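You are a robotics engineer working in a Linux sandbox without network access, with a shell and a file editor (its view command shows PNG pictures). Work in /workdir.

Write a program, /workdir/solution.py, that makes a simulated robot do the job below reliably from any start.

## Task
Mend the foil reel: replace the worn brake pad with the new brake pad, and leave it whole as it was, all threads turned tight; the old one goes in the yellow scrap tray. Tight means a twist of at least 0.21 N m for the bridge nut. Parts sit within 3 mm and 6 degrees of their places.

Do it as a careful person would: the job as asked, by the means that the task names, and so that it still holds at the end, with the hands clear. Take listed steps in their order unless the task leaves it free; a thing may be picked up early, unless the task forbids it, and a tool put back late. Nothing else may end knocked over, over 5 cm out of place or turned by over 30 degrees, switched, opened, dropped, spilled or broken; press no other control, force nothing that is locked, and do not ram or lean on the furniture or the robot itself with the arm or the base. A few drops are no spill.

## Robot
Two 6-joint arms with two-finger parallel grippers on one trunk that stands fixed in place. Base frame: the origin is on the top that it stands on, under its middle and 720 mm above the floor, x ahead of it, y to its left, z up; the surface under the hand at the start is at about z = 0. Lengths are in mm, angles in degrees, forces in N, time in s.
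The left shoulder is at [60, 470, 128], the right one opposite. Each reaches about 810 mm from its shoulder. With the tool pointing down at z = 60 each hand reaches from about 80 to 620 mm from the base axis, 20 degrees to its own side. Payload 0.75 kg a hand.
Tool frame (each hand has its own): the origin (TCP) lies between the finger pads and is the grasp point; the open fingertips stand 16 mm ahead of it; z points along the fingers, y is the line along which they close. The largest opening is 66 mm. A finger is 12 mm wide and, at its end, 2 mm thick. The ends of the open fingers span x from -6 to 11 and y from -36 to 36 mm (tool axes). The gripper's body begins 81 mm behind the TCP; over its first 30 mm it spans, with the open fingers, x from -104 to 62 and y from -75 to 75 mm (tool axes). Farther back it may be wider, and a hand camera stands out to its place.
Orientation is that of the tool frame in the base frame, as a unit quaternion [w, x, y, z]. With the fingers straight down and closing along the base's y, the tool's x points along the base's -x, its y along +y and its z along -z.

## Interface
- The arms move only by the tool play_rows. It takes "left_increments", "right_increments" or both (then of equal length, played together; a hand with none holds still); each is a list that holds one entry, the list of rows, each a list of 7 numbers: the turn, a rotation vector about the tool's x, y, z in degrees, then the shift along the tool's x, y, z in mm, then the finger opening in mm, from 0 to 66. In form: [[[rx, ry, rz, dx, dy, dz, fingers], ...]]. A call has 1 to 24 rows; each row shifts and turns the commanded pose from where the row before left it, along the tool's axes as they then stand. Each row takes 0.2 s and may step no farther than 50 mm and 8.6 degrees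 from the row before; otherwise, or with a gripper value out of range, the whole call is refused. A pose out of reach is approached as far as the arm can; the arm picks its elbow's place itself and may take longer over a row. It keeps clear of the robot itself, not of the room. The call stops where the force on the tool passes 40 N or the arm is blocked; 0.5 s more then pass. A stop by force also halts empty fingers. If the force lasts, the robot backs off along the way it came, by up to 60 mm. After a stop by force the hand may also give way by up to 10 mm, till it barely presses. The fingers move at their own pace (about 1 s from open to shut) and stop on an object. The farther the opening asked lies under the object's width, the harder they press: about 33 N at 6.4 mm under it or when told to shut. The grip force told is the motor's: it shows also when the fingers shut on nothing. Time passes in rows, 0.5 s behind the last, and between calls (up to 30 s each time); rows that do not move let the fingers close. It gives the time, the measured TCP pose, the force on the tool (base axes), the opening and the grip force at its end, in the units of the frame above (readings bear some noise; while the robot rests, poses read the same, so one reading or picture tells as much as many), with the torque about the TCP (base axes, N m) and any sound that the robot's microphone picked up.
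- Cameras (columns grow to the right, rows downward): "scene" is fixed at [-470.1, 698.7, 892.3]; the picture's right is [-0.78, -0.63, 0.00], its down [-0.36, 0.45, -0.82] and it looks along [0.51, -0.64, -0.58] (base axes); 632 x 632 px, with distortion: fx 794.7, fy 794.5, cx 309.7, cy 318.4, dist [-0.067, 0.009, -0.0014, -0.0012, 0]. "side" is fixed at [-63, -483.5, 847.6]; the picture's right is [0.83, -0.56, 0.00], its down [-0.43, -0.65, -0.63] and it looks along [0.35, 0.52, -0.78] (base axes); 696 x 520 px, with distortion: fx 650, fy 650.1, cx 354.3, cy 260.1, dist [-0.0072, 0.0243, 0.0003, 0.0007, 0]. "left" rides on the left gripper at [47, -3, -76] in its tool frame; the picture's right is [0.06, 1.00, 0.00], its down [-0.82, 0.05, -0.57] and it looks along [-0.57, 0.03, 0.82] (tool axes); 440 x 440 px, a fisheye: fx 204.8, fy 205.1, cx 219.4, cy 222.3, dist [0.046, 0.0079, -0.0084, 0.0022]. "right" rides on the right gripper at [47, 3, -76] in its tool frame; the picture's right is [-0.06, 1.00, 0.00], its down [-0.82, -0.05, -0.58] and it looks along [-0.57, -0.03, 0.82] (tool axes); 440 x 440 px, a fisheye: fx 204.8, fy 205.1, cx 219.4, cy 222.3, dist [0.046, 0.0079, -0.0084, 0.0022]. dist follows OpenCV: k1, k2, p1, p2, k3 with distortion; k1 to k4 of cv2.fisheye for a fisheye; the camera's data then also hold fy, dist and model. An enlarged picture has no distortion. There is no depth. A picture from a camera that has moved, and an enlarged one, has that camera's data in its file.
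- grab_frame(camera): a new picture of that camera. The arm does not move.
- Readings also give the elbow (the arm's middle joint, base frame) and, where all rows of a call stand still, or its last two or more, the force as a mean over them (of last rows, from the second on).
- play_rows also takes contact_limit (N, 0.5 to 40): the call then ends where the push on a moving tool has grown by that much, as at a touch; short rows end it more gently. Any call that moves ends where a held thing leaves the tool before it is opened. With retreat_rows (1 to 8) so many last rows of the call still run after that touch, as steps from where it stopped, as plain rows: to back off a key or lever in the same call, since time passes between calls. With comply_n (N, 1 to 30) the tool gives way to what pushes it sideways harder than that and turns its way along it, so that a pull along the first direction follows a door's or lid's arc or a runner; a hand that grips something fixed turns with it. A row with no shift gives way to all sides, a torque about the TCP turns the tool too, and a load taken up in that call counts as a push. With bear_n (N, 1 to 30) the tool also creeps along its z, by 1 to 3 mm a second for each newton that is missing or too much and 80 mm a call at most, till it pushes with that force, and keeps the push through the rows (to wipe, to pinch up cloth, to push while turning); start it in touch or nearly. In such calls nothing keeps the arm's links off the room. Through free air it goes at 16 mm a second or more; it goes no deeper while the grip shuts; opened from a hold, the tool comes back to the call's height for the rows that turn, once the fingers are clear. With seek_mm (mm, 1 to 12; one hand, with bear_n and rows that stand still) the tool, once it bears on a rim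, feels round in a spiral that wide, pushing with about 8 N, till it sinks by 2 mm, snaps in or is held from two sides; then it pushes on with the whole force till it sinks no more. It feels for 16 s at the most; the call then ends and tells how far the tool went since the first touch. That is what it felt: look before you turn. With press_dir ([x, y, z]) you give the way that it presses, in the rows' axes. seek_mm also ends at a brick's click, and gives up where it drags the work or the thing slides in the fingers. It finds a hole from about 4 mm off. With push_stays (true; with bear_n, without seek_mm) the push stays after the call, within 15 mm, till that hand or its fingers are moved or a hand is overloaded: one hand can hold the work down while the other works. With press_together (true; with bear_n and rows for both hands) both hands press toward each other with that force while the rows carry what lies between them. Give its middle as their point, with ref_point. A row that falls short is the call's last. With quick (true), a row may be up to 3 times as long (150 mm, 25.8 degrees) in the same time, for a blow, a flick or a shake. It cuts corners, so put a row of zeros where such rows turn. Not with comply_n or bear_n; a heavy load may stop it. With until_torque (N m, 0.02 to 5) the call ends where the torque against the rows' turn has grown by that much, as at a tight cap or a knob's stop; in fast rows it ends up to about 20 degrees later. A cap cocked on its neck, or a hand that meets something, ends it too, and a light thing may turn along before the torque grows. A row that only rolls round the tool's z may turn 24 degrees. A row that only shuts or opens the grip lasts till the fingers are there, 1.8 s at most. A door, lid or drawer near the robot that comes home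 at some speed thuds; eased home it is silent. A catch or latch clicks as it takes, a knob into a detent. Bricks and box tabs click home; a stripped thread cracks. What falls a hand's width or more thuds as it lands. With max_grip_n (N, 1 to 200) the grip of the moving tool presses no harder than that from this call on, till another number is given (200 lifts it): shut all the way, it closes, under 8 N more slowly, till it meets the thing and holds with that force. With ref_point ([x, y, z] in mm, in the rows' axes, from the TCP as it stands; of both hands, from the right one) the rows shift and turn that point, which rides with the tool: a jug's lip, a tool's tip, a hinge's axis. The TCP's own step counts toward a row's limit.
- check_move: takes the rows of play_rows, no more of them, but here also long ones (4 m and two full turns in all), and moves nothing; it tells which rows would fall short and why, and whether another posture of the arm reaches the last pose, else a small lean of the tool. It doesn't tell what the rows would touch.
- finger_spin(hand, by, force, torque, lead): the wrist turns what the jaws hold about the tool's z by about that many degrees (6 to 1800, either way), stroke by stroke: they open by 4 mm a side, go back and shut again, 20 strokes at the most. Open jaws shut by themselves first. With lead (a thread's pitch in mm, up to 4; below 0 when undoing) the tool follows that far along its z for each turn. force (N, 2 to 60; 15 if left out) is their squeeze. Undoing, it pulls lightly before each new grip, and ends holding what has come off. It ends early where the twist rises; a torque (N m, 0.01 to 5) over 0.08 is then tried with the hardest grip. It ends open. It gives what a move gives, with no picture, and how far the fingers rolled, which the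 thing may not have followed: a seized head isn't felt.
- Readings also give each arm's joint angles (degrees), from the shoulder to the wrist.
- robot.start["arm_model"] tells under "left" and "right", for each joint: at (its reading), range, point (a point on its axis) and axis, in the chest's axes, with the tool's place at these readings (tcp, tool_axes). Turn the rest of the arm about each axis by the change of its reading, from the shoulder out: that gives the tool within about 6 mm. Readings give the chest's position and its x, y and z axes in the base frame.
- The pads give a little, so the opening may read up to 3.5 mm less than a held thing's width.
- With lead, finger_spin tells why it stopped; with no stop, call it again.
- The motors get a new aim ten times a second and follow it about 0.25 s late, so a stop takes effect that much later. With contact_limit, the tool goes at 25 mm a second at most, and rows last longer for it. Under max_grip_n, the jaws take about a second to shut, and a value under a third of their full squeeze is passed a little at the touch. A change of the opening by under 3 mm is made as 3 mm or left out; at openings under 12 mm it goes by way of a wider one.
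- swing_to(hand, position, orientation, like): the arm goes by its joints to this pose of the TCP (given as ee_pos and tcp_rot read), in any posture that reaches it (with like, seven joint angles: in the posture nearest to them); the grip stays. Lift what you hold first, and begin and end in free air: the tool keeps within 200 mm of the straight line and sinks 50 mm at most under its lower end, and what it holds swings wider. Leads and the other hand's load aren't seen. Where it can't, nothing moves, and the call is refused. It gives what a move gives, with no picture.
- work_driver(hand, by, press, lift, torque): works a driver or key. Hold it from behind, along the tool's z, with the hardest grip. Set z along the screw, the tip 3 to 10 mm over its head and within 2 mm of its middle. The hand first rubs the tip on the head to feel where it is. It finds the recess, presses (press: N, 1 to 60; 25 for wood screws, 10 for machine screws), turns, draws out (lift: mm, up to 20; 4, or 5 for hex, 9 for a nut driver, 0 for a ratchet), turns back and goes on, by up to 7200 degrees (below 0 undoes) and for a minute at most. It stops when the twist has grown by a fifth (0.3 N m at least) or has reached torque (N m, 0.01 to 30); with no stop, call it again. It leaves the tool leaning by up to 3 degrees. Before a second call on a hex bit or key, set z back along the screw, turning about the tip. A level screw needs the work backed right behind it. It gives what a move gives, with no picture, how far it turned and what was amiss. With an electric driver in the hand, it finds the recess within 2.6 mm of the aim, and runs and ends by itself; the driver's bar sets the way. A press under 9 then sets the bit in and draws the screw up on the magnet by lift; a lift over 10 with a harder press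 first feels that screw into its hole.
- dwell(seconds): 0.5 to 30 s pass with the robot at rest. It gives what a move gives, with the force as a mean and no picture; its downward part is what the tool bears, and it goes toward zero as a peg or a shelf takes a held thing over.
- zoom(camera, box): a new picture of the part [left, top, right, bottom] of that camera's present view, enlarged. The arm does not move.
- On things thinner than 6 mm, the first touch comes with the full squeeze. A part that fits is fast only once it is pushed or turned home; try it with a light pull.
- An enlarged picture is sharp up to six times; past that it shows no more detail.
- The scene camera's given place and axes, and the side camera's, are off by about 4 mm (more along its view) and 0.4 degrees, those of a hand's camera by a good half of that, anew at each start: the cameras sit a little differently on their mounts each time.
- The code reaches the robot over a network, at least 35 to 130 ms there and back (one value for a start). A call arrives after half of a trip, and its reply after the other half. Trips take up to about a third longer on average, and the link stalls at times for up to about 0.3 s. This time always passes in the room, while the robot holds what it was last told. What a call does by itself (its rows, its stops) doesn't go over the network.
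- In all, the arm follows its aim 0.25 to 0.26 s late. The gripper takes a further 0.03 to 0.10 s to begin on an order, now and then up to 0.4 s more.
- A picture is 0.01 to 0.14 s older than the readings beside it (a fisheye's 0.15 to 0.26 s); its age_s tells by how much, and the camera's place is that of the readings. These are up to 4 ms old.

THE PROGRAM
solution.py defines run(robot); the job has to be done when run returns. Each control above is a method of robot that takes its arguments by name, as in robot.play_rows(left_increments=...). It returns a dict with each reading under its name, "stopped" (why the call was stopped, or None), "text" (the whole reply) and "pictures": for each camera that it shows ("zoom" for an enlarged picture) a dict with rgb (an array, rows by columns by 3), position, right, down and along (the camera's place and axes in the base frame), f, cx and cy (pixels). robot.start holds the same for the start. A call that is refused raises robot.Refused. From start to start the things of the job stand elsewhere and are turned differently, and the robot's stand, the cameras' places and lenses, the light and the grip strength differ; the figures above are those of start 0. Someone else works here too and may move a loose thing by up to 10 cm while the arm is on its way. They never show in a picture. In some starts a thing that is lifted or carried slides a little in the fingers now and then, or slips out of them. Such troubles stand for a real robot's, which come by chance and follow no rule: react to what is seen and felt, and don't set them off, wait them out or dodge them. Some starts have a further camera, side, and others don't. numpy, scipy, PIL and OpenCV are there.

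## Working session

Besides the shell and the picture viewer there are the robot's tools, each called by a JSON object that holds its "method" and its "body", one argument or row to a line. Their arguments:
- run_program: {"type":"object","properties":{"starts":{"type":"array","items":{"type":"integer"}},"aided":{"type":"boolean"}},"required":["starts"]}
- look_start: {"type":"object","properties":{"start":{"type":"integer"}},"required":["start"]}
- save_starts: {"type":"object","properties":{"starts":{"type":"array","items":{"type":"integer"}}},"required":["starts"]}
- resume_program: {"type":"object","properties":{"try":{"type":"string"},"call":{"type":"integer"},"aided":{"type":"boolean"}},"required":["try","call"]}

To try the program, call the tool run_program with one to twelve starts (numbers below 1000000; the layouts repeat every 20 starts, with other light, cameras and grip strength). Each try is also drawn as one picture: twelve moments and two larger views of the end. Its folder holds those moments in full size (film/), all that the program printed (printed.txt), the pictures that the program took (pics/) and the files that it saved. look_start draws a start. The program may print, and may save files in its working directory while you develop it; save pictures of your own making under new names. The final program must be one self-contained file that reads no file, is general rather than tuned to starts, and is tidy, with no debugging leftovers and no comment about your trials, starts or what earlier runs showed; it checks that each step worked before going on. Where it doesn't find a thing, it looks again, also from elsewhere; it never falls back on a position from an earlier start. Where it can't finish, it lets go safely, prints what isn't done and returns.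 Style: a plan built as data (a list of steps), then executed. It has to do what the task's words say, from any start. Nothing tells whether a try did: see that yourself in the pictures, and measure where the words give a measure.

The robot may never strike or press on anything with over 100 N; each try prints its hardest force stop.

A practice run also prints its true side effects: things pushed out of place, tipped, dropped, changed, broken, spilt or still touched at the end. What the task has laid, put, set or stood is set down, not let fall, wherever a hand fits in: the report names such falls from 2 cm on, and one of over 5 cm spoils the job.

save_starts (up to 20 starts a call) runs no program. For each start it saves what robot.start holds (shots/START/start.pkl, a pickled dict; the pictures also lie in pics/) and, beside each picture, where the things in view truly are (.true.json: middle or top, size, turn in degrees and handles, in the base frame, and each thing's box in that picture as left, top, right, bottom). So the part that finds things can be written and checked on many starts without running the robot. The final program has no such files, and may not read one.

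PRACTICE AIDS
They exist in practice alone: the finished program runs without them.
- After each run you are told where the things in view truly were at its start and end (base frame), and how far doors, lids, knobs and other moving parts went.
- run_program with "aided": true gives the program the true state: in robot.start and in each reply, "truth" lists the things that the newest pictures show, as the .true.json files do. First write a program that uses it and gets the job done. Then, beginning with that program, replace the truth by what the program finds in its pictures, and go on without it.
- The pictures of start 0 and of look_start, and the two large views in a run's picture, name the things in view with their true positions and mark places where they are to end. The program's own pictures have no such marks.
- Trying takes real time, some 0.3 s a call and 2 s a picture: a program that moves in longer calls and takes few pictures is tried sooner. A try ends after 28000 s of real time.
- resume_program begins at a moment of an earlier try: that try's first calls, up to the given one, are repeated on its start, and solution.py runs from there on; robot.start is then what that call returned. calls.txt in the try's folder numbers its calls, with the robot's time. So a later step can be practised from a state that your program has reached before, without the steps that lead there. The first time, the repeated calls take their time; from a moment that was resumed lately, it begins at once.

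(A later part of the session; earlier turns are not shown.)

```bash
cd /workdir; cat dev/src/e_plan.py
```

```text
# ---------------------------------------------------------------- what stands where, and the ways round it

OVER_REEL, OVER_TABLE, PLATE_TOP, TRAY_FLOOR = 150, 70, 7.5, 4
TO_THE_WALL = 390  # free depth of the bench behind the reel, which is bolted to it

FAILURE = 20  # what it adds to the cost of a stance that it has been tried in vain

# A place for a part, the tool's pose that has it there, and the joint angles when it is raised by lift.
Stance = collections.namedtuple('Stance', 'cost arm spin place tool opening lift hover')


class Bulk:
    """Shapes at their poses, each grown by its own margin."""

    def __init__(self, items):
        self.balls = np.vstack([placed(np.vstack(shape.balls), T) + [0, 0, 0, margin]
                                for shape, T, margin in items if shape.balls])
        self.planes = stacked([E - [0, 0, 0, margin] for shape, T, margin in items for E in moved(shape.solids, T)])

    def room(self, other, T):
        """The distance that is left to other, which stands at T."""
        return min(clearance(placed(other.balls, T), self.planes), clearance(placed(self.balls, inv(T)), other.planes))


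def cheapest(stances):
    """The first of stances that is good enough, else the cheapest, else None."""
    best = None
    for stance in stances:
        if best is None or stance.cost < best.cost - .7:
            best = stance
        if best.cost < 1.5:
            break
    return best


def hand_bulk(opening, load=None):
    return Bulk([(hand_shape(opening), np.eye(4), 0)] + ([(load.shape, load.hold, 0)] if load else []))


class Bench:
    """What is known of the things on the table, and how the arms can get at them."""

    def __init__(self, arms):
        self.arms, self.stand, self.parts = arms, stand_shape(), all_parts()
        self.reel, self.leaflet, self.tray = fixtures()
        self.tried, self.failed = None, []  # the last tool pose that was made for, and those that came to nothing

    def things(self, but=None):
        """All that stand at a known place."""
        return [thing for thing in (self.reel, self.leaflet, self.tray, *self.parts.values())
                if thing.where not in (None, 'hand') and thing is not but]

    def found(self, thing, pose):
        if isinstance(thing, Bar) and abs(wrapped(yaw_of(pose) - yaw_of(thing.pose))) > 90:
            pose = spun(pose, 180)
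        in_tray = thing.dropped and self.tray.distance(pose[:2, 3]) <= 0
        thing.pose, thing.where = pose, 'tray' if in_tray else 'astray' if pose[2, 3] > 1 else 'table'

    def shapes(self, but=None):
        """Each thing's shape and pose, and the margin that the hands keep to it."""
        return [(self.stand, thing.pose, 2) if thing is self.reel else
                (thing.shape, thing.pose, 1 if thing.where == 'reel' else thing.margin) for thing in self.things(but)]

    def obstacles(self, arm, but=None, table=-3):
        room = Shape().drum(62, 0, 85).drum(45, 85, 450).drum(115, 0, 130, at=arm.chain.shoulder[:2])
        back = self.reel.pose[0, 3] + TO_THE_WALL if self.reel.where else 500
        other_hand = np.sort([-arm.sign * 260, -arm.sign * 600])
        room.solids += [box((-999, -999, -99), (999, 999, table)), box((back, -999, 0), (1999, 999, 999)),
                        box((0, other_hand[0], 180), (380, other_hand[1], 600))]
        return Bulk([(room, np.eye(4), 0)] + self.shapes(but))

    def blind(self, view, but=None, arm=None):
        """Tell a view what hides things in it."""
        shapes = [(shape, T) for shape, T, _ in self.shapes(but)]
        if arm and arm.load and arm.load is not but:
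            shapes.append((arm.load.shape, arm.pose @ arm.load.hold))
        view.blinds = view.own_blinds + [E for shape, T in shapes for E in moved(shape.solids, inv(view.pose) @ T)]
        return view

    # -- places

    def seat(self, part):
        return self.reel.pose @ part.seat

    def places(self, part, where, near):
        """Poses for a part on the reel, in the tray or on the table, each with a cost, the cheapest first."""
        if where == 'reel':
            return [(cant_cost(cant), self.seat(part) @ frame(turn=(0, cant, 0))) for cant in part.cants]
        if where == 'tray':
            return [(np.hypot(x, y) / 4, self.tray.pose @ frame((x, y, TRAY_FLOOR)))
                    for x, y in sorted(itertools.product((0, 9, -9), (0, 18, -18)), key=np.linalg.norm)]
        grid = np.stack(np.meshgrid(np.arange(120., 401, 20), np.arange(-420., 421, 20)), -1).reshape(-1, 2)
        spots = []
        for yaw in part.resting_yaws:
            covered = grid[:, None] + np.linspace(-part.half, part.half, 7) @ rot((0, 0, yaw))[:2, :2].T
            spaces = [np.linalg.norm(covered - arm.chain.shoulder[:2], axis=2).min(1) - 150 for arm in self.arms]
            spaces += [np.linalg.norm(covered, axis=2).min(1) - 70]
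            spaces += [thing.distance(covered).min(1) for thing in self.things(part)]
            space = np.min(spaces, 0) - part.radius
            cost = np.linalg.norm(grid - near[:2, 3], axis=1) / 40 + np.maximum(0, 70 - space) / 4
            spots += [(c, frame((*xy, 0), (0, 0, yaw))) for c, xy in zip(cost[space > 30], grid[space > 30])]
        return sorted(spots, key=lambda spot: spot[0])

    def floor(self, thing, xy):
        """The height at which a thing would lie at each of the points xy."""
        levels = [z * (under.distance(xy) <= 0) for under, z in ((self.reel, PLATE_TOP), (self.tray, TRAY_FLOOR))
                  if under.where and isinstance(thing, Part)]
        return np.max([np.zeros(len(xy))] + levels, 0)

    def spots(self, thing, low, high, mistakes=()):
        """The points between the corners low and high where a thing might lie."""
        xy = np.stack(np.meshgrid(*[np.arange(a, b + 1, thing.step) for a, b in zip(low, high)]), -1).reshape(-1, 2)
        feet = [((0, 0), 50)] + [(arm.chain.shoulder[:2], 90) for arm in self.arms] + [(T[:2, 3], 20) for T in mistakes]
        for middle, radius in feet:
            xy = xy[np.linalg.norm(xy - middle, axis=1) > radius]
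        for other in self.things(thing):
            if other.where != 'reel' and not (thing.dropped and other in (self.reel, self.tray)):
                xy = xy[other.distance(xy) > .5 * thing.radius]
        return np.c_[xy, self.floor(thing, xy)]

    def lift_at(self, part, place):
        by_the_reel = self.reel.distance(place[:2, 3]) < 25 + part.radius
        return max(25, (OVER_REEL if by_the_reel else OVER_TABLE) - place[2, 3])

    # -- stances

    def stances(self, arm, part, hold, place, obstacles, spins, give=0):
        """The turns of place at which the arm can come from above with that hold. give eats into the margins."""
        hand, lift = hand_bulk(part.open), self.lift_at(part, place)
        for spin in spins:
            tool = spun(place, spin) @ inv(hold)
            if not (arm.may_reach(tool) and arm.may_reach(raised(tool, lift))):
                continue
            room = headroom(tool) - 11
            for height in np.arange(0, lift, 14):
                room = min(room, obstacles.room(hand, raised(tool, height)))
                if room < -give:
                    break
            q = None if room < -give else arm.joints_for(tool, None, .3)
            hover = None if q is None else arm.joints_for(raised(tool, lift), q, .3)
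            if hover is None or clearance(arm.forearm(q), obstacles.planes) < 0:
                continue
            leeway = min(arm.leeway(q), arm.leeway(hover))
            cost = max(0, 6 - room) + 2 * max(0, 3 - leeway) + 20 * max(0, 1 - leeway)
            cost += FAILURE * sum(np.abs(gap(tool, T)).max() < 15 for T in self.failed)
            yield Stance(cost, arm, spin, spun(place, spin), tool, part.open, lift, hover)

    def putting(self, arm, part, hold, places, give=0):
        """A cheap stance for putting a part down at one of places, or None."""
        obstacles, landing, found = self.obstacles(arm, part), part.landing(hold), []
        for cost, place in places:
            held = landing if place[2, 3] < 10 else hold
            stance = cheapest(self.stances(arm, part, held, place, obstacles, part.spins, give))
            if stance:
                found.append(stance._replace(cost=stance.cost + cost))
                if stance.cost < 3 or len(found) == 8:
                    break
        return cheapest(found)

    def taking(self, part, start, places):
        """A cheap stance for taking a part at start with a hold that also serves at one of places, or None.
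        It had best arrive there unturned."""
        best, obstacles = None, [self.obstacles(arm, part) for arm in self.arms]
        for lean, (arm, around) in itertools.product(part.leans_at(start), zip(self.arms, obstacles)):
            if best and lean.effort() + places[0][0] + 2 > best.cost:
                break
            hold, lifted = part.hold_for(lean), part.hold_for(lean._replace(cant=0))  # the pads square it
            can_take = any(self.stances(arm, part, hold, start, around, part.spins))
            put = can_take and self.putting(arm, part, lifted, places)
            if put:
                take = cheapest(self.stances(arm, part, hold, start, around, [put.spin, *part.spins]))
                take = take._replace(cost=take.cost + put.cost + lean.effort(),
                                     place=spun(take.tool @ lifted, -take.spin))
                best = take if best is None or take.cost < best.cost else best
        return best

    def relay(self, part, where, holder=None):
        """The spot on the table, if any, that a part can best be brought to on its way to where."""
        goals, tried, routes = self.places(part, where, part.pose), [], [(np.inf, [])]
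        for cost, spot in self.places(part, 'table', goals[0][1]):
            if all(np.abs(gap(spot, T)).max() > 55 for T in tried):
                via = [(0, spot)]
                there = self.putting(holder, part, part.hold, via) if holder else self.taking(part, part.pose, via)
                if there or not holder:
                    tried.append(spot)
                onward = there and self.taking(part, spot, goals)
                if onward:
                    routes.append((cost / 2 + there.cost + onward.cost, via))
                if len(tried) == 14 or (onward and onward.cost < 14):
                    break
        return min(routes, key=first)[1]

    def setting(self, arm, part, where):
        """Where a held part goes next on its way to where, and the stance for that."""
        spots = []
        if where != 'table':
            stance = self.putting(arm, part, part.hold, self.places(part, where, part.pose), 2)
            if stance and stance.cost < 2 * FAILURE:
                return where, stance
        if where != 'table' or isinstance(part, Bar):  # the bar needs a spot from which it gets back
            spots = self.relay(part, 'tray' if where == 'tray' else 'reel', arm)
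        stance = self.putting(arm, part, part.hold, spots or self.places(part, 'table', part.pose), 2)
        if not stance:
            raise Trouble(f'there is no place for the {part.name}')
        return 'table', stance

    def sweep(self, nut):
        """The stances of the widest stroke that a hand can make round a nut on its stud, in anticlockwise order."""
        place, best = upright(self.seat(nut), NUT_HOME), (0, [])
        for lean, arm in itertools.product(nut.leans, self.arms):
            pitch = abs(lean.pitch)
            if pitch > 40 or best[0] > (330 if pitch == 0 else 160) - 2 * pitch:
                break
            run, hold = [], nut.hold_for(lean)
            stances = list(self.stances(arm, nut, hold, place, self.obstacles(arm, nut), range(-180, 180, 10)))
            for stance in stances * 2:
                joined = run and stance.cost < 20 and 0 < arm.sign * (stance.hover[5] - run[-1].hover[5]) < 16
                run = run + [stance] if joined else [stance]
                merit = 10 * (len(run) - 1) - 2 * pitch - np.mean([stance.cost for stance in run])
                best = max(best, (merit, run), key=first)
        if len(best[1]) < 5:
            raise Trouble(f'no hand can turn the {nut.name}')
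        return best[1]

    # -- ways

    def way(self, arm, goal):
        """Joint angles, row by row, that lead the arm and its load to goal clear of all things."""
        obstacles, hand = self.obstacles(arm, table=30), hand_bulk(max(arm.grip, round(arm.opening)), arm.load)

        def room(q):
            return min(obstacles.room(hand, arm.pose_at(q)), clearance(arm.forearm(q), obstacles.planes))

        ends = [(arm.pose_at(q), room(q) - 1.5) for q in (arm.q, goal)]

        def needed(q):
            T = arm.pose_at(q)
            return min(14, *(at_end + np.linalg.norm(gap(T, end)[:3]) / 5 for end, at_end in ends))

        def clear(a, b):
            return all(room(q) > needed(q) for q in arm.swing([a, b], 15))

        if clear(arm.q, goal):
            return arm.swing([arm.q, goal])
        trees = [[arm.q]], [[goal]]  # the routes that are known to be clear from each end
        for via in filter(lambda via: room(via) > needed(via), arm.detours(goal)):
            out, back = links = [next((route for route in tree[:25] if clear(route[-1], via)), None) for tree in trees]
            if out and back:
                log('way', len(out), len(back), [len(t) for t in trees], [round(float(e[1]), 1) for e in ends])  #D
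                return arm.swing(out + [via] + back[::-1])
            for tree, route in zip(trees, links):
                if route:
                    tree.append(route + [via])
        raise Trouble(f'the {arm.side} arm has no free way')
```

```bash
cd /workdir; sed -n 1,300p dev/src/f_job.py
```

```text
# ---------------------------------------------------------------- the work

TIGHT, TIGHT_ENOUGH = .35, .26  # N m: what is aimed at, and what will do if the fingers slip before


class Stroke:
    """A hand that turns a nut on its stud through an arc of stances. Angles count anticlockwise from the first."""

    def __init__(self, nut, stances):
        self.nut, self.first, self.arm, self.arc = nut, stances[0], stances[0].arm, 10 * (len(stances) - 1)
        self.hold, self.plumb = inv(self.first.tool) @ self.first.place, tilt_of(self.first.tool) > 179

    def tool(self, angle, rise=0):
        return upright(spun(self.first.place, angle), self.nut.pose[2, 3] + rise) @ inv(self.hold)

    @property
    def angle(self):
        rough = self.arm.sign * (self.arm.q[5] - self.first.hover[5])
        return rough + wrapped(yaw_of(inv(self.first.place) @ self.arm.pose @ self.hold) - rough)

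    def swing(self, by, rise=0, press=0, pace=24, **options):
        if self.plumb:
            return self.arm.roll(by, rise, pace, **options)
        shares = np.linspace(0, 1, int(abs(by) / 6.5) + 2)[1:]
        goals = [self.tool(self.angle + share * by, share * rise - press) for share in shares]
        return self.arm.move(*goals, free=self.arm.grip > self.nut.width, **options)

    def grip_at(self, angle, run_up=0):
        """Take the nut anew; gives the joints' friction as felt in a run-up with open fingers."""
        self.arm.set_grip(self.nut.open)
        self.swing(angle - run_up - self.angle)
        self.arm.settle(self.tool(self.angle), 1.2, 3)
        if run_up:
            self.swing(run_up)
        friction = self.arm.torque_about(self.nut.pose[:3, 3])
        self.arm.clamp(self.nut)
        return friction

    def turn(self, by, press=0, **options):
        """Turn the gripped nut and follow it along its thread; tells whether nothing held it up."""
        def height_after(angle):
            return np.clip(self.nut.pose[2, 3] + angle * THREAD_PITCH / 360, NUT_HOME, NUT_LOOSE)
        start = self.angle
        if press:
            self.arm.move(raised(self.arm.pose, -press), free=False)
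        whole = self.swing(by, height_after(by) - self.nut.pose[2, 3], press, **options)
        self.nut.seat[2, 3] = self.nut.pose[2, 3] = height_after(self.angle - start)
        log('turn', by, whole, self.angle - start, self.nut.pose[2, 3], gap(self.arm.pose, self.tool(self.angle)), self.arm.opening, self.arm.torque_about(self.nut.pose[:3, 3]), self.arm.reply[self.arm.side + '_force'], truly(self.nut))  #D
        return whole

    def comes_off(self):
        """Pull lightly at the nut; it is loose if it follows."""
        start = self.arm.pose
        self.arm.move(raised(start, 10), step=3, free=False)
        log('pull', 10, self.arm.pose[2, 3] - start[2, 3])  #D
        if self.arm.pose[2, 3] > start[2, 3] + 3.2:
            return True
        self.arm.move(start, step=3, free=False)
        return False

    def undo(self):
        for _ in range(4500 // self.arc):
            self.grip_at(0)
            self.turn(self.arc)
            if self.nut.pose[2, 3] >= NUT_LOOSE and self.comes_off():
                return
        raise Trouble(f'the {self.nut.name} does not come off')

    def comes_tight(self):
        """Go on in small steps with a fresh grip, till the twist is up or the fingers begin to slip."""
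        friction, twists = self.grip_at(min(self.arc - 12, self.arc / 2 + 25), -10), []
        while len(twists) < 12:
            self.turn(-4)
            twists.append(self.arm.torque_about(self.nut.pose[:3, 3]) - friction)
            if twists[-1] > TIGHT or TIGHT_ENOUGH < max(twists[:-2], default=0) == max(twists):
                print(f'the {self.nut.name} is tight at {max(twists):.2f} N m')
                return True
        return False

    def do_up(self):
        for _ in range(4500 // self.arc):
            self.grip_at(self.arc)
            height = self.nut.pose[2, 3]
            press = 2.5 if height > NUT_LOOSE - 2.5 else 0
            pace = 7 if height < NUT_HOME + .5 + self.arc * THREAD_PITCH / 360 else 24
            if not self.turn(-self.arc, press, pace=pace, until_torque=.12) and self.comes_tight():
                return
        raise Trouble(f'the {self.nut.name} does not come tight')


class Job:
    """Each step goes by what is known of the things, so that it can be taken up again after a trouble."""

    def __init__(self, robot):
        self.robot, self.arms = robot, [Arm(robot, side) for side in ('left', 'right')]
        self.bench = Bench(self.arms)
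        self.cameras = {name: None for name in robot.start['pictures'] if name not in MOUNTS}
        self.stance = None  # the one under which a hand is at work

    # -- getting about

    def go(self, arm, q):
        for mover, goal in [(other, other.home) for other in self.arms if other is not arm and other.away] + [(arm, q)]:
            mover.run_joints(self.bench.way(mover, goal))

    def hover(self, stance):
        self.stance = None
        self.bench.tried = stance.tool
        self.go(stance.arm, stance.hover)
        self.stance = stance

    def rise(self):
        """Straight up from the work."""
        arm, top = self.stance.arm, self.stance.tool[2, 3] + self.stance.lift
        if arm.pose[2, 3] < top:
            arm.move(raised(arm.pose, top - arm.pose[2, 3]), step=8, free=arm.load is None)

    def look_from(self, arm, p, yaw):
        """A view from above the point p, or from as near to it as the hand gets."""
        obstacles, hand = self.bench.obstacles(arm), hand_bulk(arm.grip, arm.load)
        for point in np.linspace(p, arm.pose_at(arm.home)[:3, 3], 16):
            q = arm.joints_for(downward(point, yaw), None, 1)
            if q is not None and obstacles.room(hand, arm.pose_at(q)) > 8:
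                self.stance = None
                self.go(arm, q)
                break
        return arm.look()

    # -- finding

    def fixed_views(self):
        views = [View(self.robot.grab_frame(camera=name)['pictures'][name]) for name in self.cameras]
        for view, pose in zip(views, self.cameras.values()):
            if pose is not None:
                view.pose, view.doubt = pose, PLACED_CAMERA
        return views

    def spotted(self, thing, views, low, high, mistakes=(), form=None):
        views = [self.bench.blind(view, thing) for view in views]
        quality, pose = search(views, form or thing, self.bench.spots(thing, low, high, mistakes))
        log('search', thing.name, len(views), form is not None, quality, None if pose is None else untwist(pose), truly(thing))  #D
        keep(thing, views)  #D
        return quality, pose

    def close_look(self, point, height, yaw=0):
        arm = self.arms[int(point[1] < 0)]
        return arm, self.look_from(arm, apply(frame((*point, height), (0, 0, yaw)), (20, 0, 0)), yaw)

    def borne_out(self, thing, pose):
        """Whether a look from close by shows a thing near pose; in doubt, look from other sides."""
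        xy = pose[:2, 3]
        for yaw in (0, -50, 50):
            _, view = self.close_look(xy, 105 + thing.half.max(), yaw)
            quality, pose = self.spotted(thing, [view], xy - 25, xy + 25)
            if thing.on_side:
                lying, place = self.spotted(thing, [view], xy - 25, xy + 25, form=thing.on_side)
                quality, pose = max((quality, pose), (lying - .12, place), key=first)
            if quality > .55:
                self.bench.found(thing, pose)
            if not .38 < quality <= .55:
                break
        return quality > .55

    def on_its_tip(self, arm, part, certainty):
        """Look for a part along its spindle or stud, and note whether it is on its seat or caught above it."""
        seat, view = self.bench.seat(part), self.bench.blind(self.sight_reel(arm), part)
        fits = [Fit(view, part.shape, raised(seat, z), spread(.8, .8, 3, 2, 2, .3))
                for z in np.arange(0, part.mouth - seat[2, 3] + 3, 7)]
        fit = max(fits, key=lambda fit: fit.support * (fit.count > 25) + .1 * (fit is fits[0]))
        note(view, fit, 'tip', part.name, gap(fit.pose, seat), truly(part))  #D
        if fit.support < certainty or fit.pose[2, 3] < seat[2, 3] - 4:
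            part.where, part.dropped = None, True
        elif np.linalg.norm(gap(fit.pose, seat)[:3]) > 6.5:
            part.pose, part.where = fit.pose, 'astray'
        else:
            part.pose, part.where = seat, 'reel'
        return part.where is not None

    def check_seat(self, arm, part):
        self.on_its_tip(arm, part, .45)
        if part.where != 'reel':
            raise Trouble(f'the {part.name} is not on its seat')

    def locate(self, thing, views):
        """Find a thing in these views, or else in new ones from one lookout after another."""
        bench, mistakes, hand_views = self.bench, [], []
        fields = [((0, -460), (760 if thing is bench.leaflet else 600, 460))]
        if thing.pose is not None:
            fields.insert(0, (thing.pose[:2, 3] - 130, thing.pose[:2, 3] + 130))
        if thing.dropped and bench.reel.distance(thing.pose[:2, 3]) < 10:
            arm, _ = self.close_look(bench.seat(thing)[:2, 3], 190)
            if self.on_its_tip(arm, thing, .55):
                return
        for lookout in [None, *itertools.product(LOOKOUTS, self.arms)]:
            if lookout:
                (x, y, yaw), arm = lookout
                hand_views.append(self.look_from(arm, (x, arm.sign * y, 230), arm.sign * yaw))
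                views = hand_views[-3:] + self.fixed_views()
            for field in fields:
                quality, pose = self.spotted(thing, views, *field, mistakes)
                if thing in (bench.reel, bench.leaflet):
                    if quality > .47:
                        return bench.found(thing, pose)
                elif quality > .3:
                    if self.borne_out(thing, pose):
                        return
                    mistakes.append(pose)
        raise Trouble(f'the {thing.name} is nowhere to be seen')

    def survey(self):
        bench, reel = self.bench, self.bench.reel
        for arm in self.arms:
            if arm.away:
                arm.run_joints(arm.swing([arm.q, arm.drawn_up(arm.q, 8), arm.drawn_up(arm.home, 20), arm.home]))
            if not arm.find_mount():
                print(f'the {arm.side} fingers do not show well; their camera is taken to sit as usual')
        views = self.fixed_views()
        self.locate(reel, views)
        for name, view in zip(self.cameras, views):
            fit = Fit(view, reel.shape, reel.pose, view.doubt_at(reel.pose), WIDE)
            if fit.support > .5:
                self.cameras[name] = reel.pose @ inv(fit.pose) @ view.pose
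        for part in bench.parts.values():
            if part.name != 'new pad':
                part.pose, part.where = bench.seat(part), 'reel'
        views = []
        for arm in self.arms:
            for x, y, z, yaw in REEL_LOOKOUTS:
                view = self.look_from(arm, reel.pose[:3, 3] + [x, arm.sign * y, z], arm.sign * yaw)
                if not arm.learn(view, reel.shape, reel.pose):
                    raise Trouble(f'the {arm.side} hand does not see the reel')
                views.append(view)
        self.rest()
        views += self.fixed_views()
        for thing in (bench.leaflet, bench.tray, bench.parts['new pad']):
            self.locate(thing, views)

    def sight_reel(self, arm):
        """Learn from the reel where the hand is, and see how its load sits."""
        view, reel = arm.look(), self.bench.reel
        if not arm.learn(self.bench.blind(view, reel, arm), self.bench.stand, reel.pose):
            raise Trouble(f'the {arm.side} hand does not see the reel')
        if arm.load:
            arm.see_load(view)
        return view

    def sight(self, arm, thing):
        """See from close by where a loose thing lies; gives how far that is from where it was thought to be."""
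        view, guess = self.bench.blind(arm.look(), thing, arm), thing.pose
        if thing.where != 'astray':
            guess = upright(guess, self.bench.floor(thing, guess[None, :2, 3])[0])
        form, A = thing.on_side if thing.toppled else thing, np.kron(np.eye(2), guess[:3, :3].T)
        fit = Fit(view, form.shape, guess, A @ spread(8, 8, 2.5, 1, 1, 6 if len(form.yaws) > 1 else .1) @ A.T, WIDE)
        note(view, fit, 'sight', thing.name, gap(fit.pose, thing.pose), untwist(fit.pose), truly(thing))  #D
        if fit.support < .4:
            thing.where, thing.dropped = None, thing.where == 'astray'
            raise Trouble(f'the {thing.name} is not where it was')
        moved_by, thing.pose = np.linalg.norm(gap(fit.pose, thing.pose)[:3]), fit.pose
        return moved_by

    # -- taking and putting

    def take(self, part, where):
        bench = self.bench
        places = bench.places(part, where, part.pose)
        stance = bench.taking(part, part.pose, places)
        if part.toppled and not stance:
            part.pose = part.pose @ frame((0, 0, part.height), (0, 180, 0))  # its two ends are alike
            stance = bench.taking(part, part.pose, places)
        stance = stance or bench.taking(part, part.pose, bench.relay(part, where))
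        if not stance:
            raise Trouble(f'there is no way to bring the {part.name} to the {where}')
        arm, hold = stance.arm, inv(stance.tool) @ part.pose
        log('take', part.name, arm.side, stance.cost, stance.spin, yaw_of(stance.tool), 180 - tilt_of(stance.tool), stance.hover)  #D
        arm.set_grip(part.open)
        self.hover(stance)
        for height in (stance.lift, part.height - part.grip + 10):
            if height < stance.lift:
                arm.move(raised(part.pose, height) @ inv(hold))
            if part.where == 'reel':
                self.sight_reel(arm)
            elif self.sight(arm, part) > 15:
                return self.rise()
        arm.settle(raised(part.pose, height) @ inv(hold), 1, 3)
        arm.move(part.pose @ inv(hold), step=5)
        arm.settle(part.pose @ inv(hold), .9, 3)
        log('at', gap(arm.pose, part.pose @ inv(hold)))  #D
        arm.clamp(part)
        self.lift_off(arm, part, inv(stance.tool) @ stance.place)

    def lift_off(self, arm, part, hold):
        on_studs = isinstance(part, Bar) and part.where == 'reel'
        arm.load, part.where, part.hold, part.dropped = part, 'hand', hold, False
        if on_studs:
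            self.draw_off(arm, part)
        self.rise()
        arm.see_load(arm.look())
```

```bash
cd /workdir; sed -n 301,520p dev/src/f_job.py; cat dev/tail.py; cat dev/tp.py
```

```text
    def draw_off(self, arm, bar):
        """Lead the bar up its studs bit by bit, keeping it level. If it binds and tips in the fingers, put it back."""
        seat, hold = self.stance.place, bar.hold
        for height in (7, 14, 21, 30):
            arm.move(raised(seat, height) @ inv(bar.hold), step=3, free=False)
            self.sight_reel(arm)
            log('draw', height, gap(arm.pose @ bar.hold, seat), untwist(inv(hold) @ bar.hold), arm.reply[arm.side + '_force'], truly(bar))  #D
            if abs(gap(arm.pose @ bar.hold, seat)[3]) > 4 and height < 30:
                arm.move(seat @ inv(hold), step=3, free=False)
                arm.load, bar.where = None, 'reel'
                raise Trouble('the bridge bar binds on its studs')

    def sinks(self, arm, part, place, within):
        """Lower the held part to place; tells whether it came that near to it."""
        for push in (3, 8):
            arm.move(raised(place, -push) @ inv(part.hold), step=4, free=False)
            log('sink', place[2, 3], push, gap(arm.pose @ part.hold, place), arm.reply[arm.side + '_force'])  #D
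            if (arm.pose @ part.hold)[2, 3] < place[2, 3] + within:
                return True
        return False

    def enters(self, arm, part, mouth):
        """Lower the held part onto the tip at mouth, stirring it if it catches; tells whether it went on."""
        aim = mouth
        for depth, stir in ((6.5, 0), (6.5, 3), (10, 4.5)):
            low = raised(aim, -depth) @ inv(part.hold)
            arm.move(*[shifted(low, shift) for shift in ring(0, 0, stir, 0, 8) if stir], low, step=2, free=False)
            x, y, z = gap(arm.pose @ part.hold, mouth)[:3]
            log('enter', depth, stir, gap(arm.pose @ part.hold, mouth), arm.reply[arm.side + '_force'], truly(part))  #D
            if z < -3.3:
                if not isinstance(part, Bar):
                    return True
                self.sight_reel(arm)
                return abs(gap(arm.pose @ part.hold, mouth)[3]) < 2.5  # an end that is caught tips it in the fingers
            if z > -1.2:
                aim = shifted(aim, (-x, -y, 0))  # a leaning hand skids as it presses
        return False

    def slide_on(self, arm, part, place):
        """Find the tip that the part goes onto, and lead the part down to its seat."""
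        mouth, seat = raised(place, part.mouth - place[2, 3]), place[2, 3]
        self.sight_reel(arm)
        for nudge in NUDGES:
            arm.move(shifted(mouth, (*nudge, 5)) @ inv(part.hold), step=8)
            self.sight_reel(arm)
            arm.settle(shifted(mouth, (*nudge, 4)) @ inv(part.hold), .45, 14)
            log('mouth', nudge, gap(arm.pose @ part.hold, mouth), truly(part))  #D
            if self.enters(arm, part, shifted(mouth, (*nudge, 0))):
                break
        else:
            raise Trouble(f'the {part.name} does not go on')
        for z in [*np.arange(part.mouth - 22, seat + 8, -20), seat]:
            if not self.sinks(arm, part, raised(place, z - seat), 2.8 if isinstance(part, Nut) else 3.5):
                raise Trouble(f'the {part.name} sticks')

    def put(self, part, where):
        bench, arm = self.bench, next(arm for arm in self.arms if arm.load is part)
        where, stance = bench.setting(arm, part, where)
        place = stance.tool @ part.hold
        log('put', part.name, where, arm.side, stance.cost, stance.spin, untwist(stance.place), yaw_of(stance.tool), stance.hover)  #D
        self.hover(stance)
        if where == 'reel':
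            self.slide_on(arm, part, place)
        else:
            if where == 'tray' and self.sight(arm, bench.tray) > 6:
                return
            arm.see_load(arm.look())
            arm.move(raised(place, 18) @ inv(part.hold))
            arm.settle(raised(place, 18) @ inv(part.hold), 1.2, 2)
            if not self.sinks(arm, part, place, 5):
                raise Trouble(f'something is under the {part.name}')
            arm.ease()
        arm.load, part.pose, part.where = None, stance.place, where
        arm.set_grip(part.open)
        self.rise()
        if where == 'reel':
            self.check_seat(arm, part)
        else:
            self.sight(arm, part)

    def at_nut(self, nut, end):
        """Bring a hand round a nut on its stud, at the first or the last stance of its stroke."""
        stances = self.bench.sweep(nut)
        stroke, arm = Stroke(nut, stances), stances[0].arm
        log('sweep', nut.name, arm.side, stroke.arc, 180 - tilt_of(stances[0].tool), stances[0].hover, stances[-1].hover)  #D
        arm.set_grip(nut.open)
        self.hover(stances[end])
        self.check_seat(arm, nut)
        arm.move(stroke.tool(stroke.angle, 16))
        arm.settle(stroke.tool(stroke.angle, 16), 1, 3)
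        arm.move(stroke.tool(stroke.angle), step=5)
        return stroke

    # -- steps

    def bring(self, name, where):
        part = self.bench.parts[name]
        for _ in range(12):
            for thing in (part, self.bench.tray):
                if thing.where is None:
                    self.locate(thing, self.fixed_views() + [arm.look() for arm in self.arms])
            if part.where == where:
                return
            goal = 'table' if part.toppled else where
            if part.where == 'hand':
                self.put(part, goal)
            elif part.where == 'reel' and isinstance(part, Nut):
                stroke = self.at_nut(part, 0)
                stroke.undo()
                self.lift_off(stroke.arm, part, stroke.hold)
            else:
                self.take(part, goal)
        raise Trouble(f'the {name} does not get there')

    def tighten(self, name):
        self.bring(name, 'reel')
        nut = self.bench.parts[name]
        stroke = self.at_nut(nut, -1)
        stroke.do_up()
        stroke.arm.set_grip(nut.open)
        self.rise()
        self.check_seat(stroke.arm, nut)
        if nut.pose[2, 3] > NUT_HOME + 3:
            self.bring(name, 'table')
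            raise Trouble(f'the {name} jammed before it was down on the bar')

    def rest(self):
        self.stance = None
        for arm in self.arms:
            if arm.away:
                arm.run_joints(self.bench.way(arm, arm.home))

    # -- troubles

    def recover(self):
        """Note what has left a hand, and get the hand at work clear."""
        for arm in self.arms:
            if arm.load:
                arm.read(self.robot.dwell(seconds=1))
            if arm.load and not arm.holds(arm.load):
                arm.load.pose, arm.load.dropped = upright(arm.pose @ arm.load.hold, 0), True
                arm.load.where = arm.load = self.bench.tried = None
        if self.bench.tried is not None:
            self.bench.failed.append(self.bench.tried)
        if self.stance:
            arm = self.stance.arm
            if not arm.load:
                arm.set_grip(min(FULL_OPEN, max(self.stance.opening, arm.grip)))
            self.rise()
        self.stance = self.bench.tried = None

    def give_up(self):
        """Set down what a hand still holds, and get both hands clear."""
        for arm in self.arms:
            if arm.load:
                carry_out(self, ('bring', arm.load.name, 'table'))
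        carry_out(self, ('rest',))


NUDGES = [(0, 0), (0, 0), (0, 0), (1.2, 0), (-1.2, 0), (0, 1.2), (0, -1.2)]
REEL_LOOKOUTS = [(10, 130, 205, 0), (10, 90, 185, -40), (10, 80, 170, 20)]  # from the reel, toward the hand's side
LOOKOUTS = [(230, 200, -60), (330, 260, 0), (200, 250, 90), (300, 120, 150), (380, 330, -100)]

PLAN = [
    ('survey',),
    ('bring', 'left nut', 'table'),
    ('bring', 'right nut', 'table'),
    ('bring', 'bridge bar', 'table'),
    ('bring', 'spring', 'table'),
    ('bring', 'flange', 'table'),
    ('bring', 'foil roll', 'table'),
    ('bring', 'hub', 'table'),
    ('bring', 'worn pad', 'tray'),
    ('bring', 'new pad', 'reel'),
    ('bring', 'hub', 'reel'),
    ('bring', 'foil roll', 'reel'),
    ('bring', 'flange', 'reel'),
    ('bring', 'spring', 'reel'),
    ('bring', 'bridge bar', 'reel'),
    ('bring', 'left nut', 'reel'),
    ('tighten', 'left nut'),
    ('bring', 'right nut', 'reel'),
    ('tighten', 'right nut'),
    ('rest',),
]


def carry_out(job, step, tries=8):
    job.bench.failed.clear()
    for attempt in range(tries):
        try:
            if attempt:
                job.recover()
            getattr(job, step[0])(*step[1:])
            return True
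        except (Trouble, job.robot.Refused) as trouble:
            print(f'{" ".join(step)}: {trouble}')
    return False


def run(robot):
    job = Job(robot)
    for i, step in enumerate(PLAN):
        if not carry_out(job, step):
            job.give_up()
            print('Not done:', '; '.join(' '.join(step) for step in PLAN[i:]))
            return
    print('The reel is mended.')


# ================= development tail
import sys, os, pickle
sys.path.insert(0, '/workdir/dev')
import h as H
DEV = dict(tap=None, n=0, t0=time.process_time(), f=None)
NAMES = {'reel': 'bridge bar', 'scrap tray': 'yellow', 'left nut': 'nut', 'right nut': 'nut', 'new pad': 'new brake', 'worn pad': 'worn'}

def fmt(a):
    if isinstance(a, (float, np.floating)): return f'{a:.2f}'
    if isinstance(a, np.ndarray): return '[' + ' '.join(f'{x:.1f}' for x in a.ravel()) + ']'
    return str(a)

def log(*a):
    tap = DEV['tap']
    line = (f'#{tap.n} ' if tap else '') + ' '.join(map(fmt, a))
    if DEV['f']: DEV['f'].write(line + '\n'); DEV['f'].flush()
    elif DEV.get('echo'): sys.stdout.write(line + '\n')

def truly(thing):
    tap = DEV['tap']
    if not tap or not tap.truth: return ''
    key = NAMES.get(thing.name, thing.name)
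    return 'T' + str([(t.get('centre'), t.get('yaw'), t.get('tilt')) for t in tap.truth if key in t['name']])

def note(view, fit, *a):
    DEV['n'] += 1
    tap = DEV['tap']; name = f'{tap.n if tap else 0:04d}_{a[0]}'
    log(*a, f'sup {fit.support:.2f} n {fit.count}')
    if tap:
        os.makedirs('fits', exist_ok=True)
        cv2.imwrite(f'fits/{name}.jpg', H.draw(view, [fit], 2)[:, :, ::-1], [1, 80])
        pickle.dump((a, dict(view.__dict__, rgb=None), cv2.imencode('.png', tap.pic['rgb'])[1], fit.pose), open(f'fits/{name}.pkl', 'wb'))

def trace(arm, attempt, miss, size):
    if DEV['tap']:
        with open('settle.txt', 'a') as f: f.write(' '.join(f'{x:.3f}' for x in [DEV['tap'].n, arm.sign, attempt, arm.load is not None, size, *miss, *arm.aim, *arm.q, *arm.trail]) + '\n')

def keep(thing, views):
    pass

_print = print
def print(*a):
    _print(*a); log('PRINT', *a)

def run(robot):
    robot = DEV['tap'] = H.Tap(robot); DEV['f'] = open('log.txt', 'w')
    first, job = 0, None
    if RESUME:
        first, job = H.load(robot, RESUME)
    exec(PATCH)
    job = job or Job(robot)
    for i, step in list(enumerate(PLAN))[first:STOP]:
        log('=====', i, step, 't', job.arms[0].reply['time_s'], job.arms[1].reply['time_s'], 'cpu', time.process_time() - DEV['t0'])
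        ok = carry_out(job, step)
        if not ok:
            print('Not done:', '; '.join(' '.join(step) for step in PLAN[i:]))
            job.give_up()
            return
        H.save(robot, f'{i + 1:02d}', (i + 1, job))
    print('The reel is mended.' if STOP is None else 'stopped as asked', 'cpu', round(time.process_time() - DEV['t0']))

FAULTS = {}
_lift_off = Job.lift_off
def lift_off(self, arm, part, hold):
    if FAULTS.get(part.name) and (part.where == 'reel' or FAULTS[part.name][0] < 0):
        h = abs(FAULTS[part.name].pop(0))
        arm.load, part.where, part.hold, part.dropped = part, 'hand', hold, False
        arm.move(raised(arm.pose, h), step=8, free=False)
        arm.set_grip(part.width + 3); arm.set_grip(max(part.width - 9, 12.5)); arm.look()
        print('TEST drop', part.name, h, truly(part))
        raise Trouble('test drop')
    _lift_off(self, arm, part, hold)
Job.lift_off = lift_off

def bar_test(job, *leans):
    b = job.bench; bar = b.parts['bridge bar']
    for l in leans:
        p, y, c, o = map(float, l.split())
        Bar.leans_at = lambda s, T: [Lean(p, y, r, o) for r in {c, -c}]
        log('-----', l); b.failed.clear()
        try:
            job.take(bar, 'table'); arm = next(a for a in job.arms if a.load)
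            arm.move(*[raised(job.stance.place, z) @ inv(bar.hold) for z in (30,)]); job.slide_on(arm, bar, job.stance.place)
            arm.load, bar.where = None, 'reel'; arm.set_grip(bar.open); job.rise(); job.check_seat(arm, bar)
        except Trouble as e:
            print(l, e); job.recover()
        if bar.where != 'reel':
            print('bar is', bar.where); return
Job.bar_test = bar_test
# offline planner test on the true layouts
from lf import *
import lib,time
class R: Refused=KeyError
def setup(s):
    r=R(); r.start=start(s); d=truth(s); job=Job(r); b=job.bench
    for th,n in ((b.reel,'bridge bar'),(b.leaflet,'leaflet'),(b.tray,'yellow scrap tray'),(b.parts['new pad'],'new brake pad')):
        th.pose,th.where=tpose(d[n]),'table'
    for p in b.parts.values():
        if p.name!='new pad': p.pose,p.where=b.seat(p),'reel'
    for a in job.arms: a.q=a.home.copy()
    return job
def go(job,arm,q):
    n=0
    for o in job.arms:
        if o is not arm and o.away: n+=len(job.bench.way(o,o.home)); o.q=o.home.copy()
    n+=len(job.bench.way(arm,q)); arm.q=q.copy(); return n
def desc(st): return f'{st.arm.side[0]} c{st.cost:4.1f} yaw{yaw_of(st.tool):5.0f} pitch{np.degrees(np.arcsin(st.tool[2,0])):4.0f} roll{np.degrees(np.arcsin(st.tool[2,1])):3.0f} at({st.place[0,3]:.0f},{st.place[1,3]:.0f},{yaw_of(st.place):.0f})'
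def sim(s,job=None,out=print):
    job=job or setup(s); b=job.bench; T0=time.process_time()
    for step in PLAN[1:-1]:
        t=time.process_time(); part=b.parts[step[1]]; msg=f'{s:2d} {" ".join(step):26s}'
        try:
            if step[0]=='tighten' or (isinstance(part,Nut) and part.where=='reel'):
                sw=b.sweep(part); st=sw[-1 if step[0]=='tighten' else 0]; n=go(job,st.arm,st.hover); msg+=f' sweep {10*len(sw)-10} {desc(st)} r{n}'
                if step[0]=='tighten': part.seat[2,3]=NUT_HOME; part.pose=b.seat(part); out(msg+f' {time.process_time()-t:.1f}s'); continue
                part.seat[2,3]=NUT_LOOSE; st=sw[-1]; arm=st.arm; arm.q=st.hover; arm.load,part.where,part.hold=part,'hand',inv(st.tool)@st.place
            goal=step[2]
            while part.where!=goal:
                if part.where!='hand':
                    st=b.taking(part,part.pose,b.places(part,goal,part.pose)) or b.taking(part,part.pose,b.relay(part,goal))
                    arm=st.arm; arm.grip=arm.opening=part.open; n=go(job,arm,st.hover); msg+=f' take {desc(st)} r{n}'
                    arm.load,part.where,part.hold=part,'hand',inv(st.tool)@part.pose
                    if isinstance(part,Bar): lean=min(part.leans_at(part.pose),key=lambda l:np.abs(part.hold_for(l)-part.hold).max()); part.hold=part.hold_for(lean._replace(cant=0)); msg+=f' {tuple(lean)}'
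                arm.grip,arm.opening=part.width-9,part.width; where=goal
                where,st=b.setting(arm,part,goal); msg+=' RELAY'*(where!=goal)
                n=go(job,arm,st.hover); msg+=f' | put {desc(st)} r{n}'+(f' cant{untwist(st.place)[4]:.0f} q0 {st.hover[0]:.1f}' if isinstance(part,Bar) else '')
                arm.load,part.pose,part.where=None,st.place,where; arm.grip=arm.opening=part.open
        except Trouble as e:
            out(msg+' FAIL '+str(e)); return False
        out(msg+f' {time.process_time()-t:.1f}s')
    out(f'{s} total {time.process_time()-T0:.0f}s'); return True
if __name__=='__main__':
    for s in map(int,sys.argv[1:]): sim(s)
```

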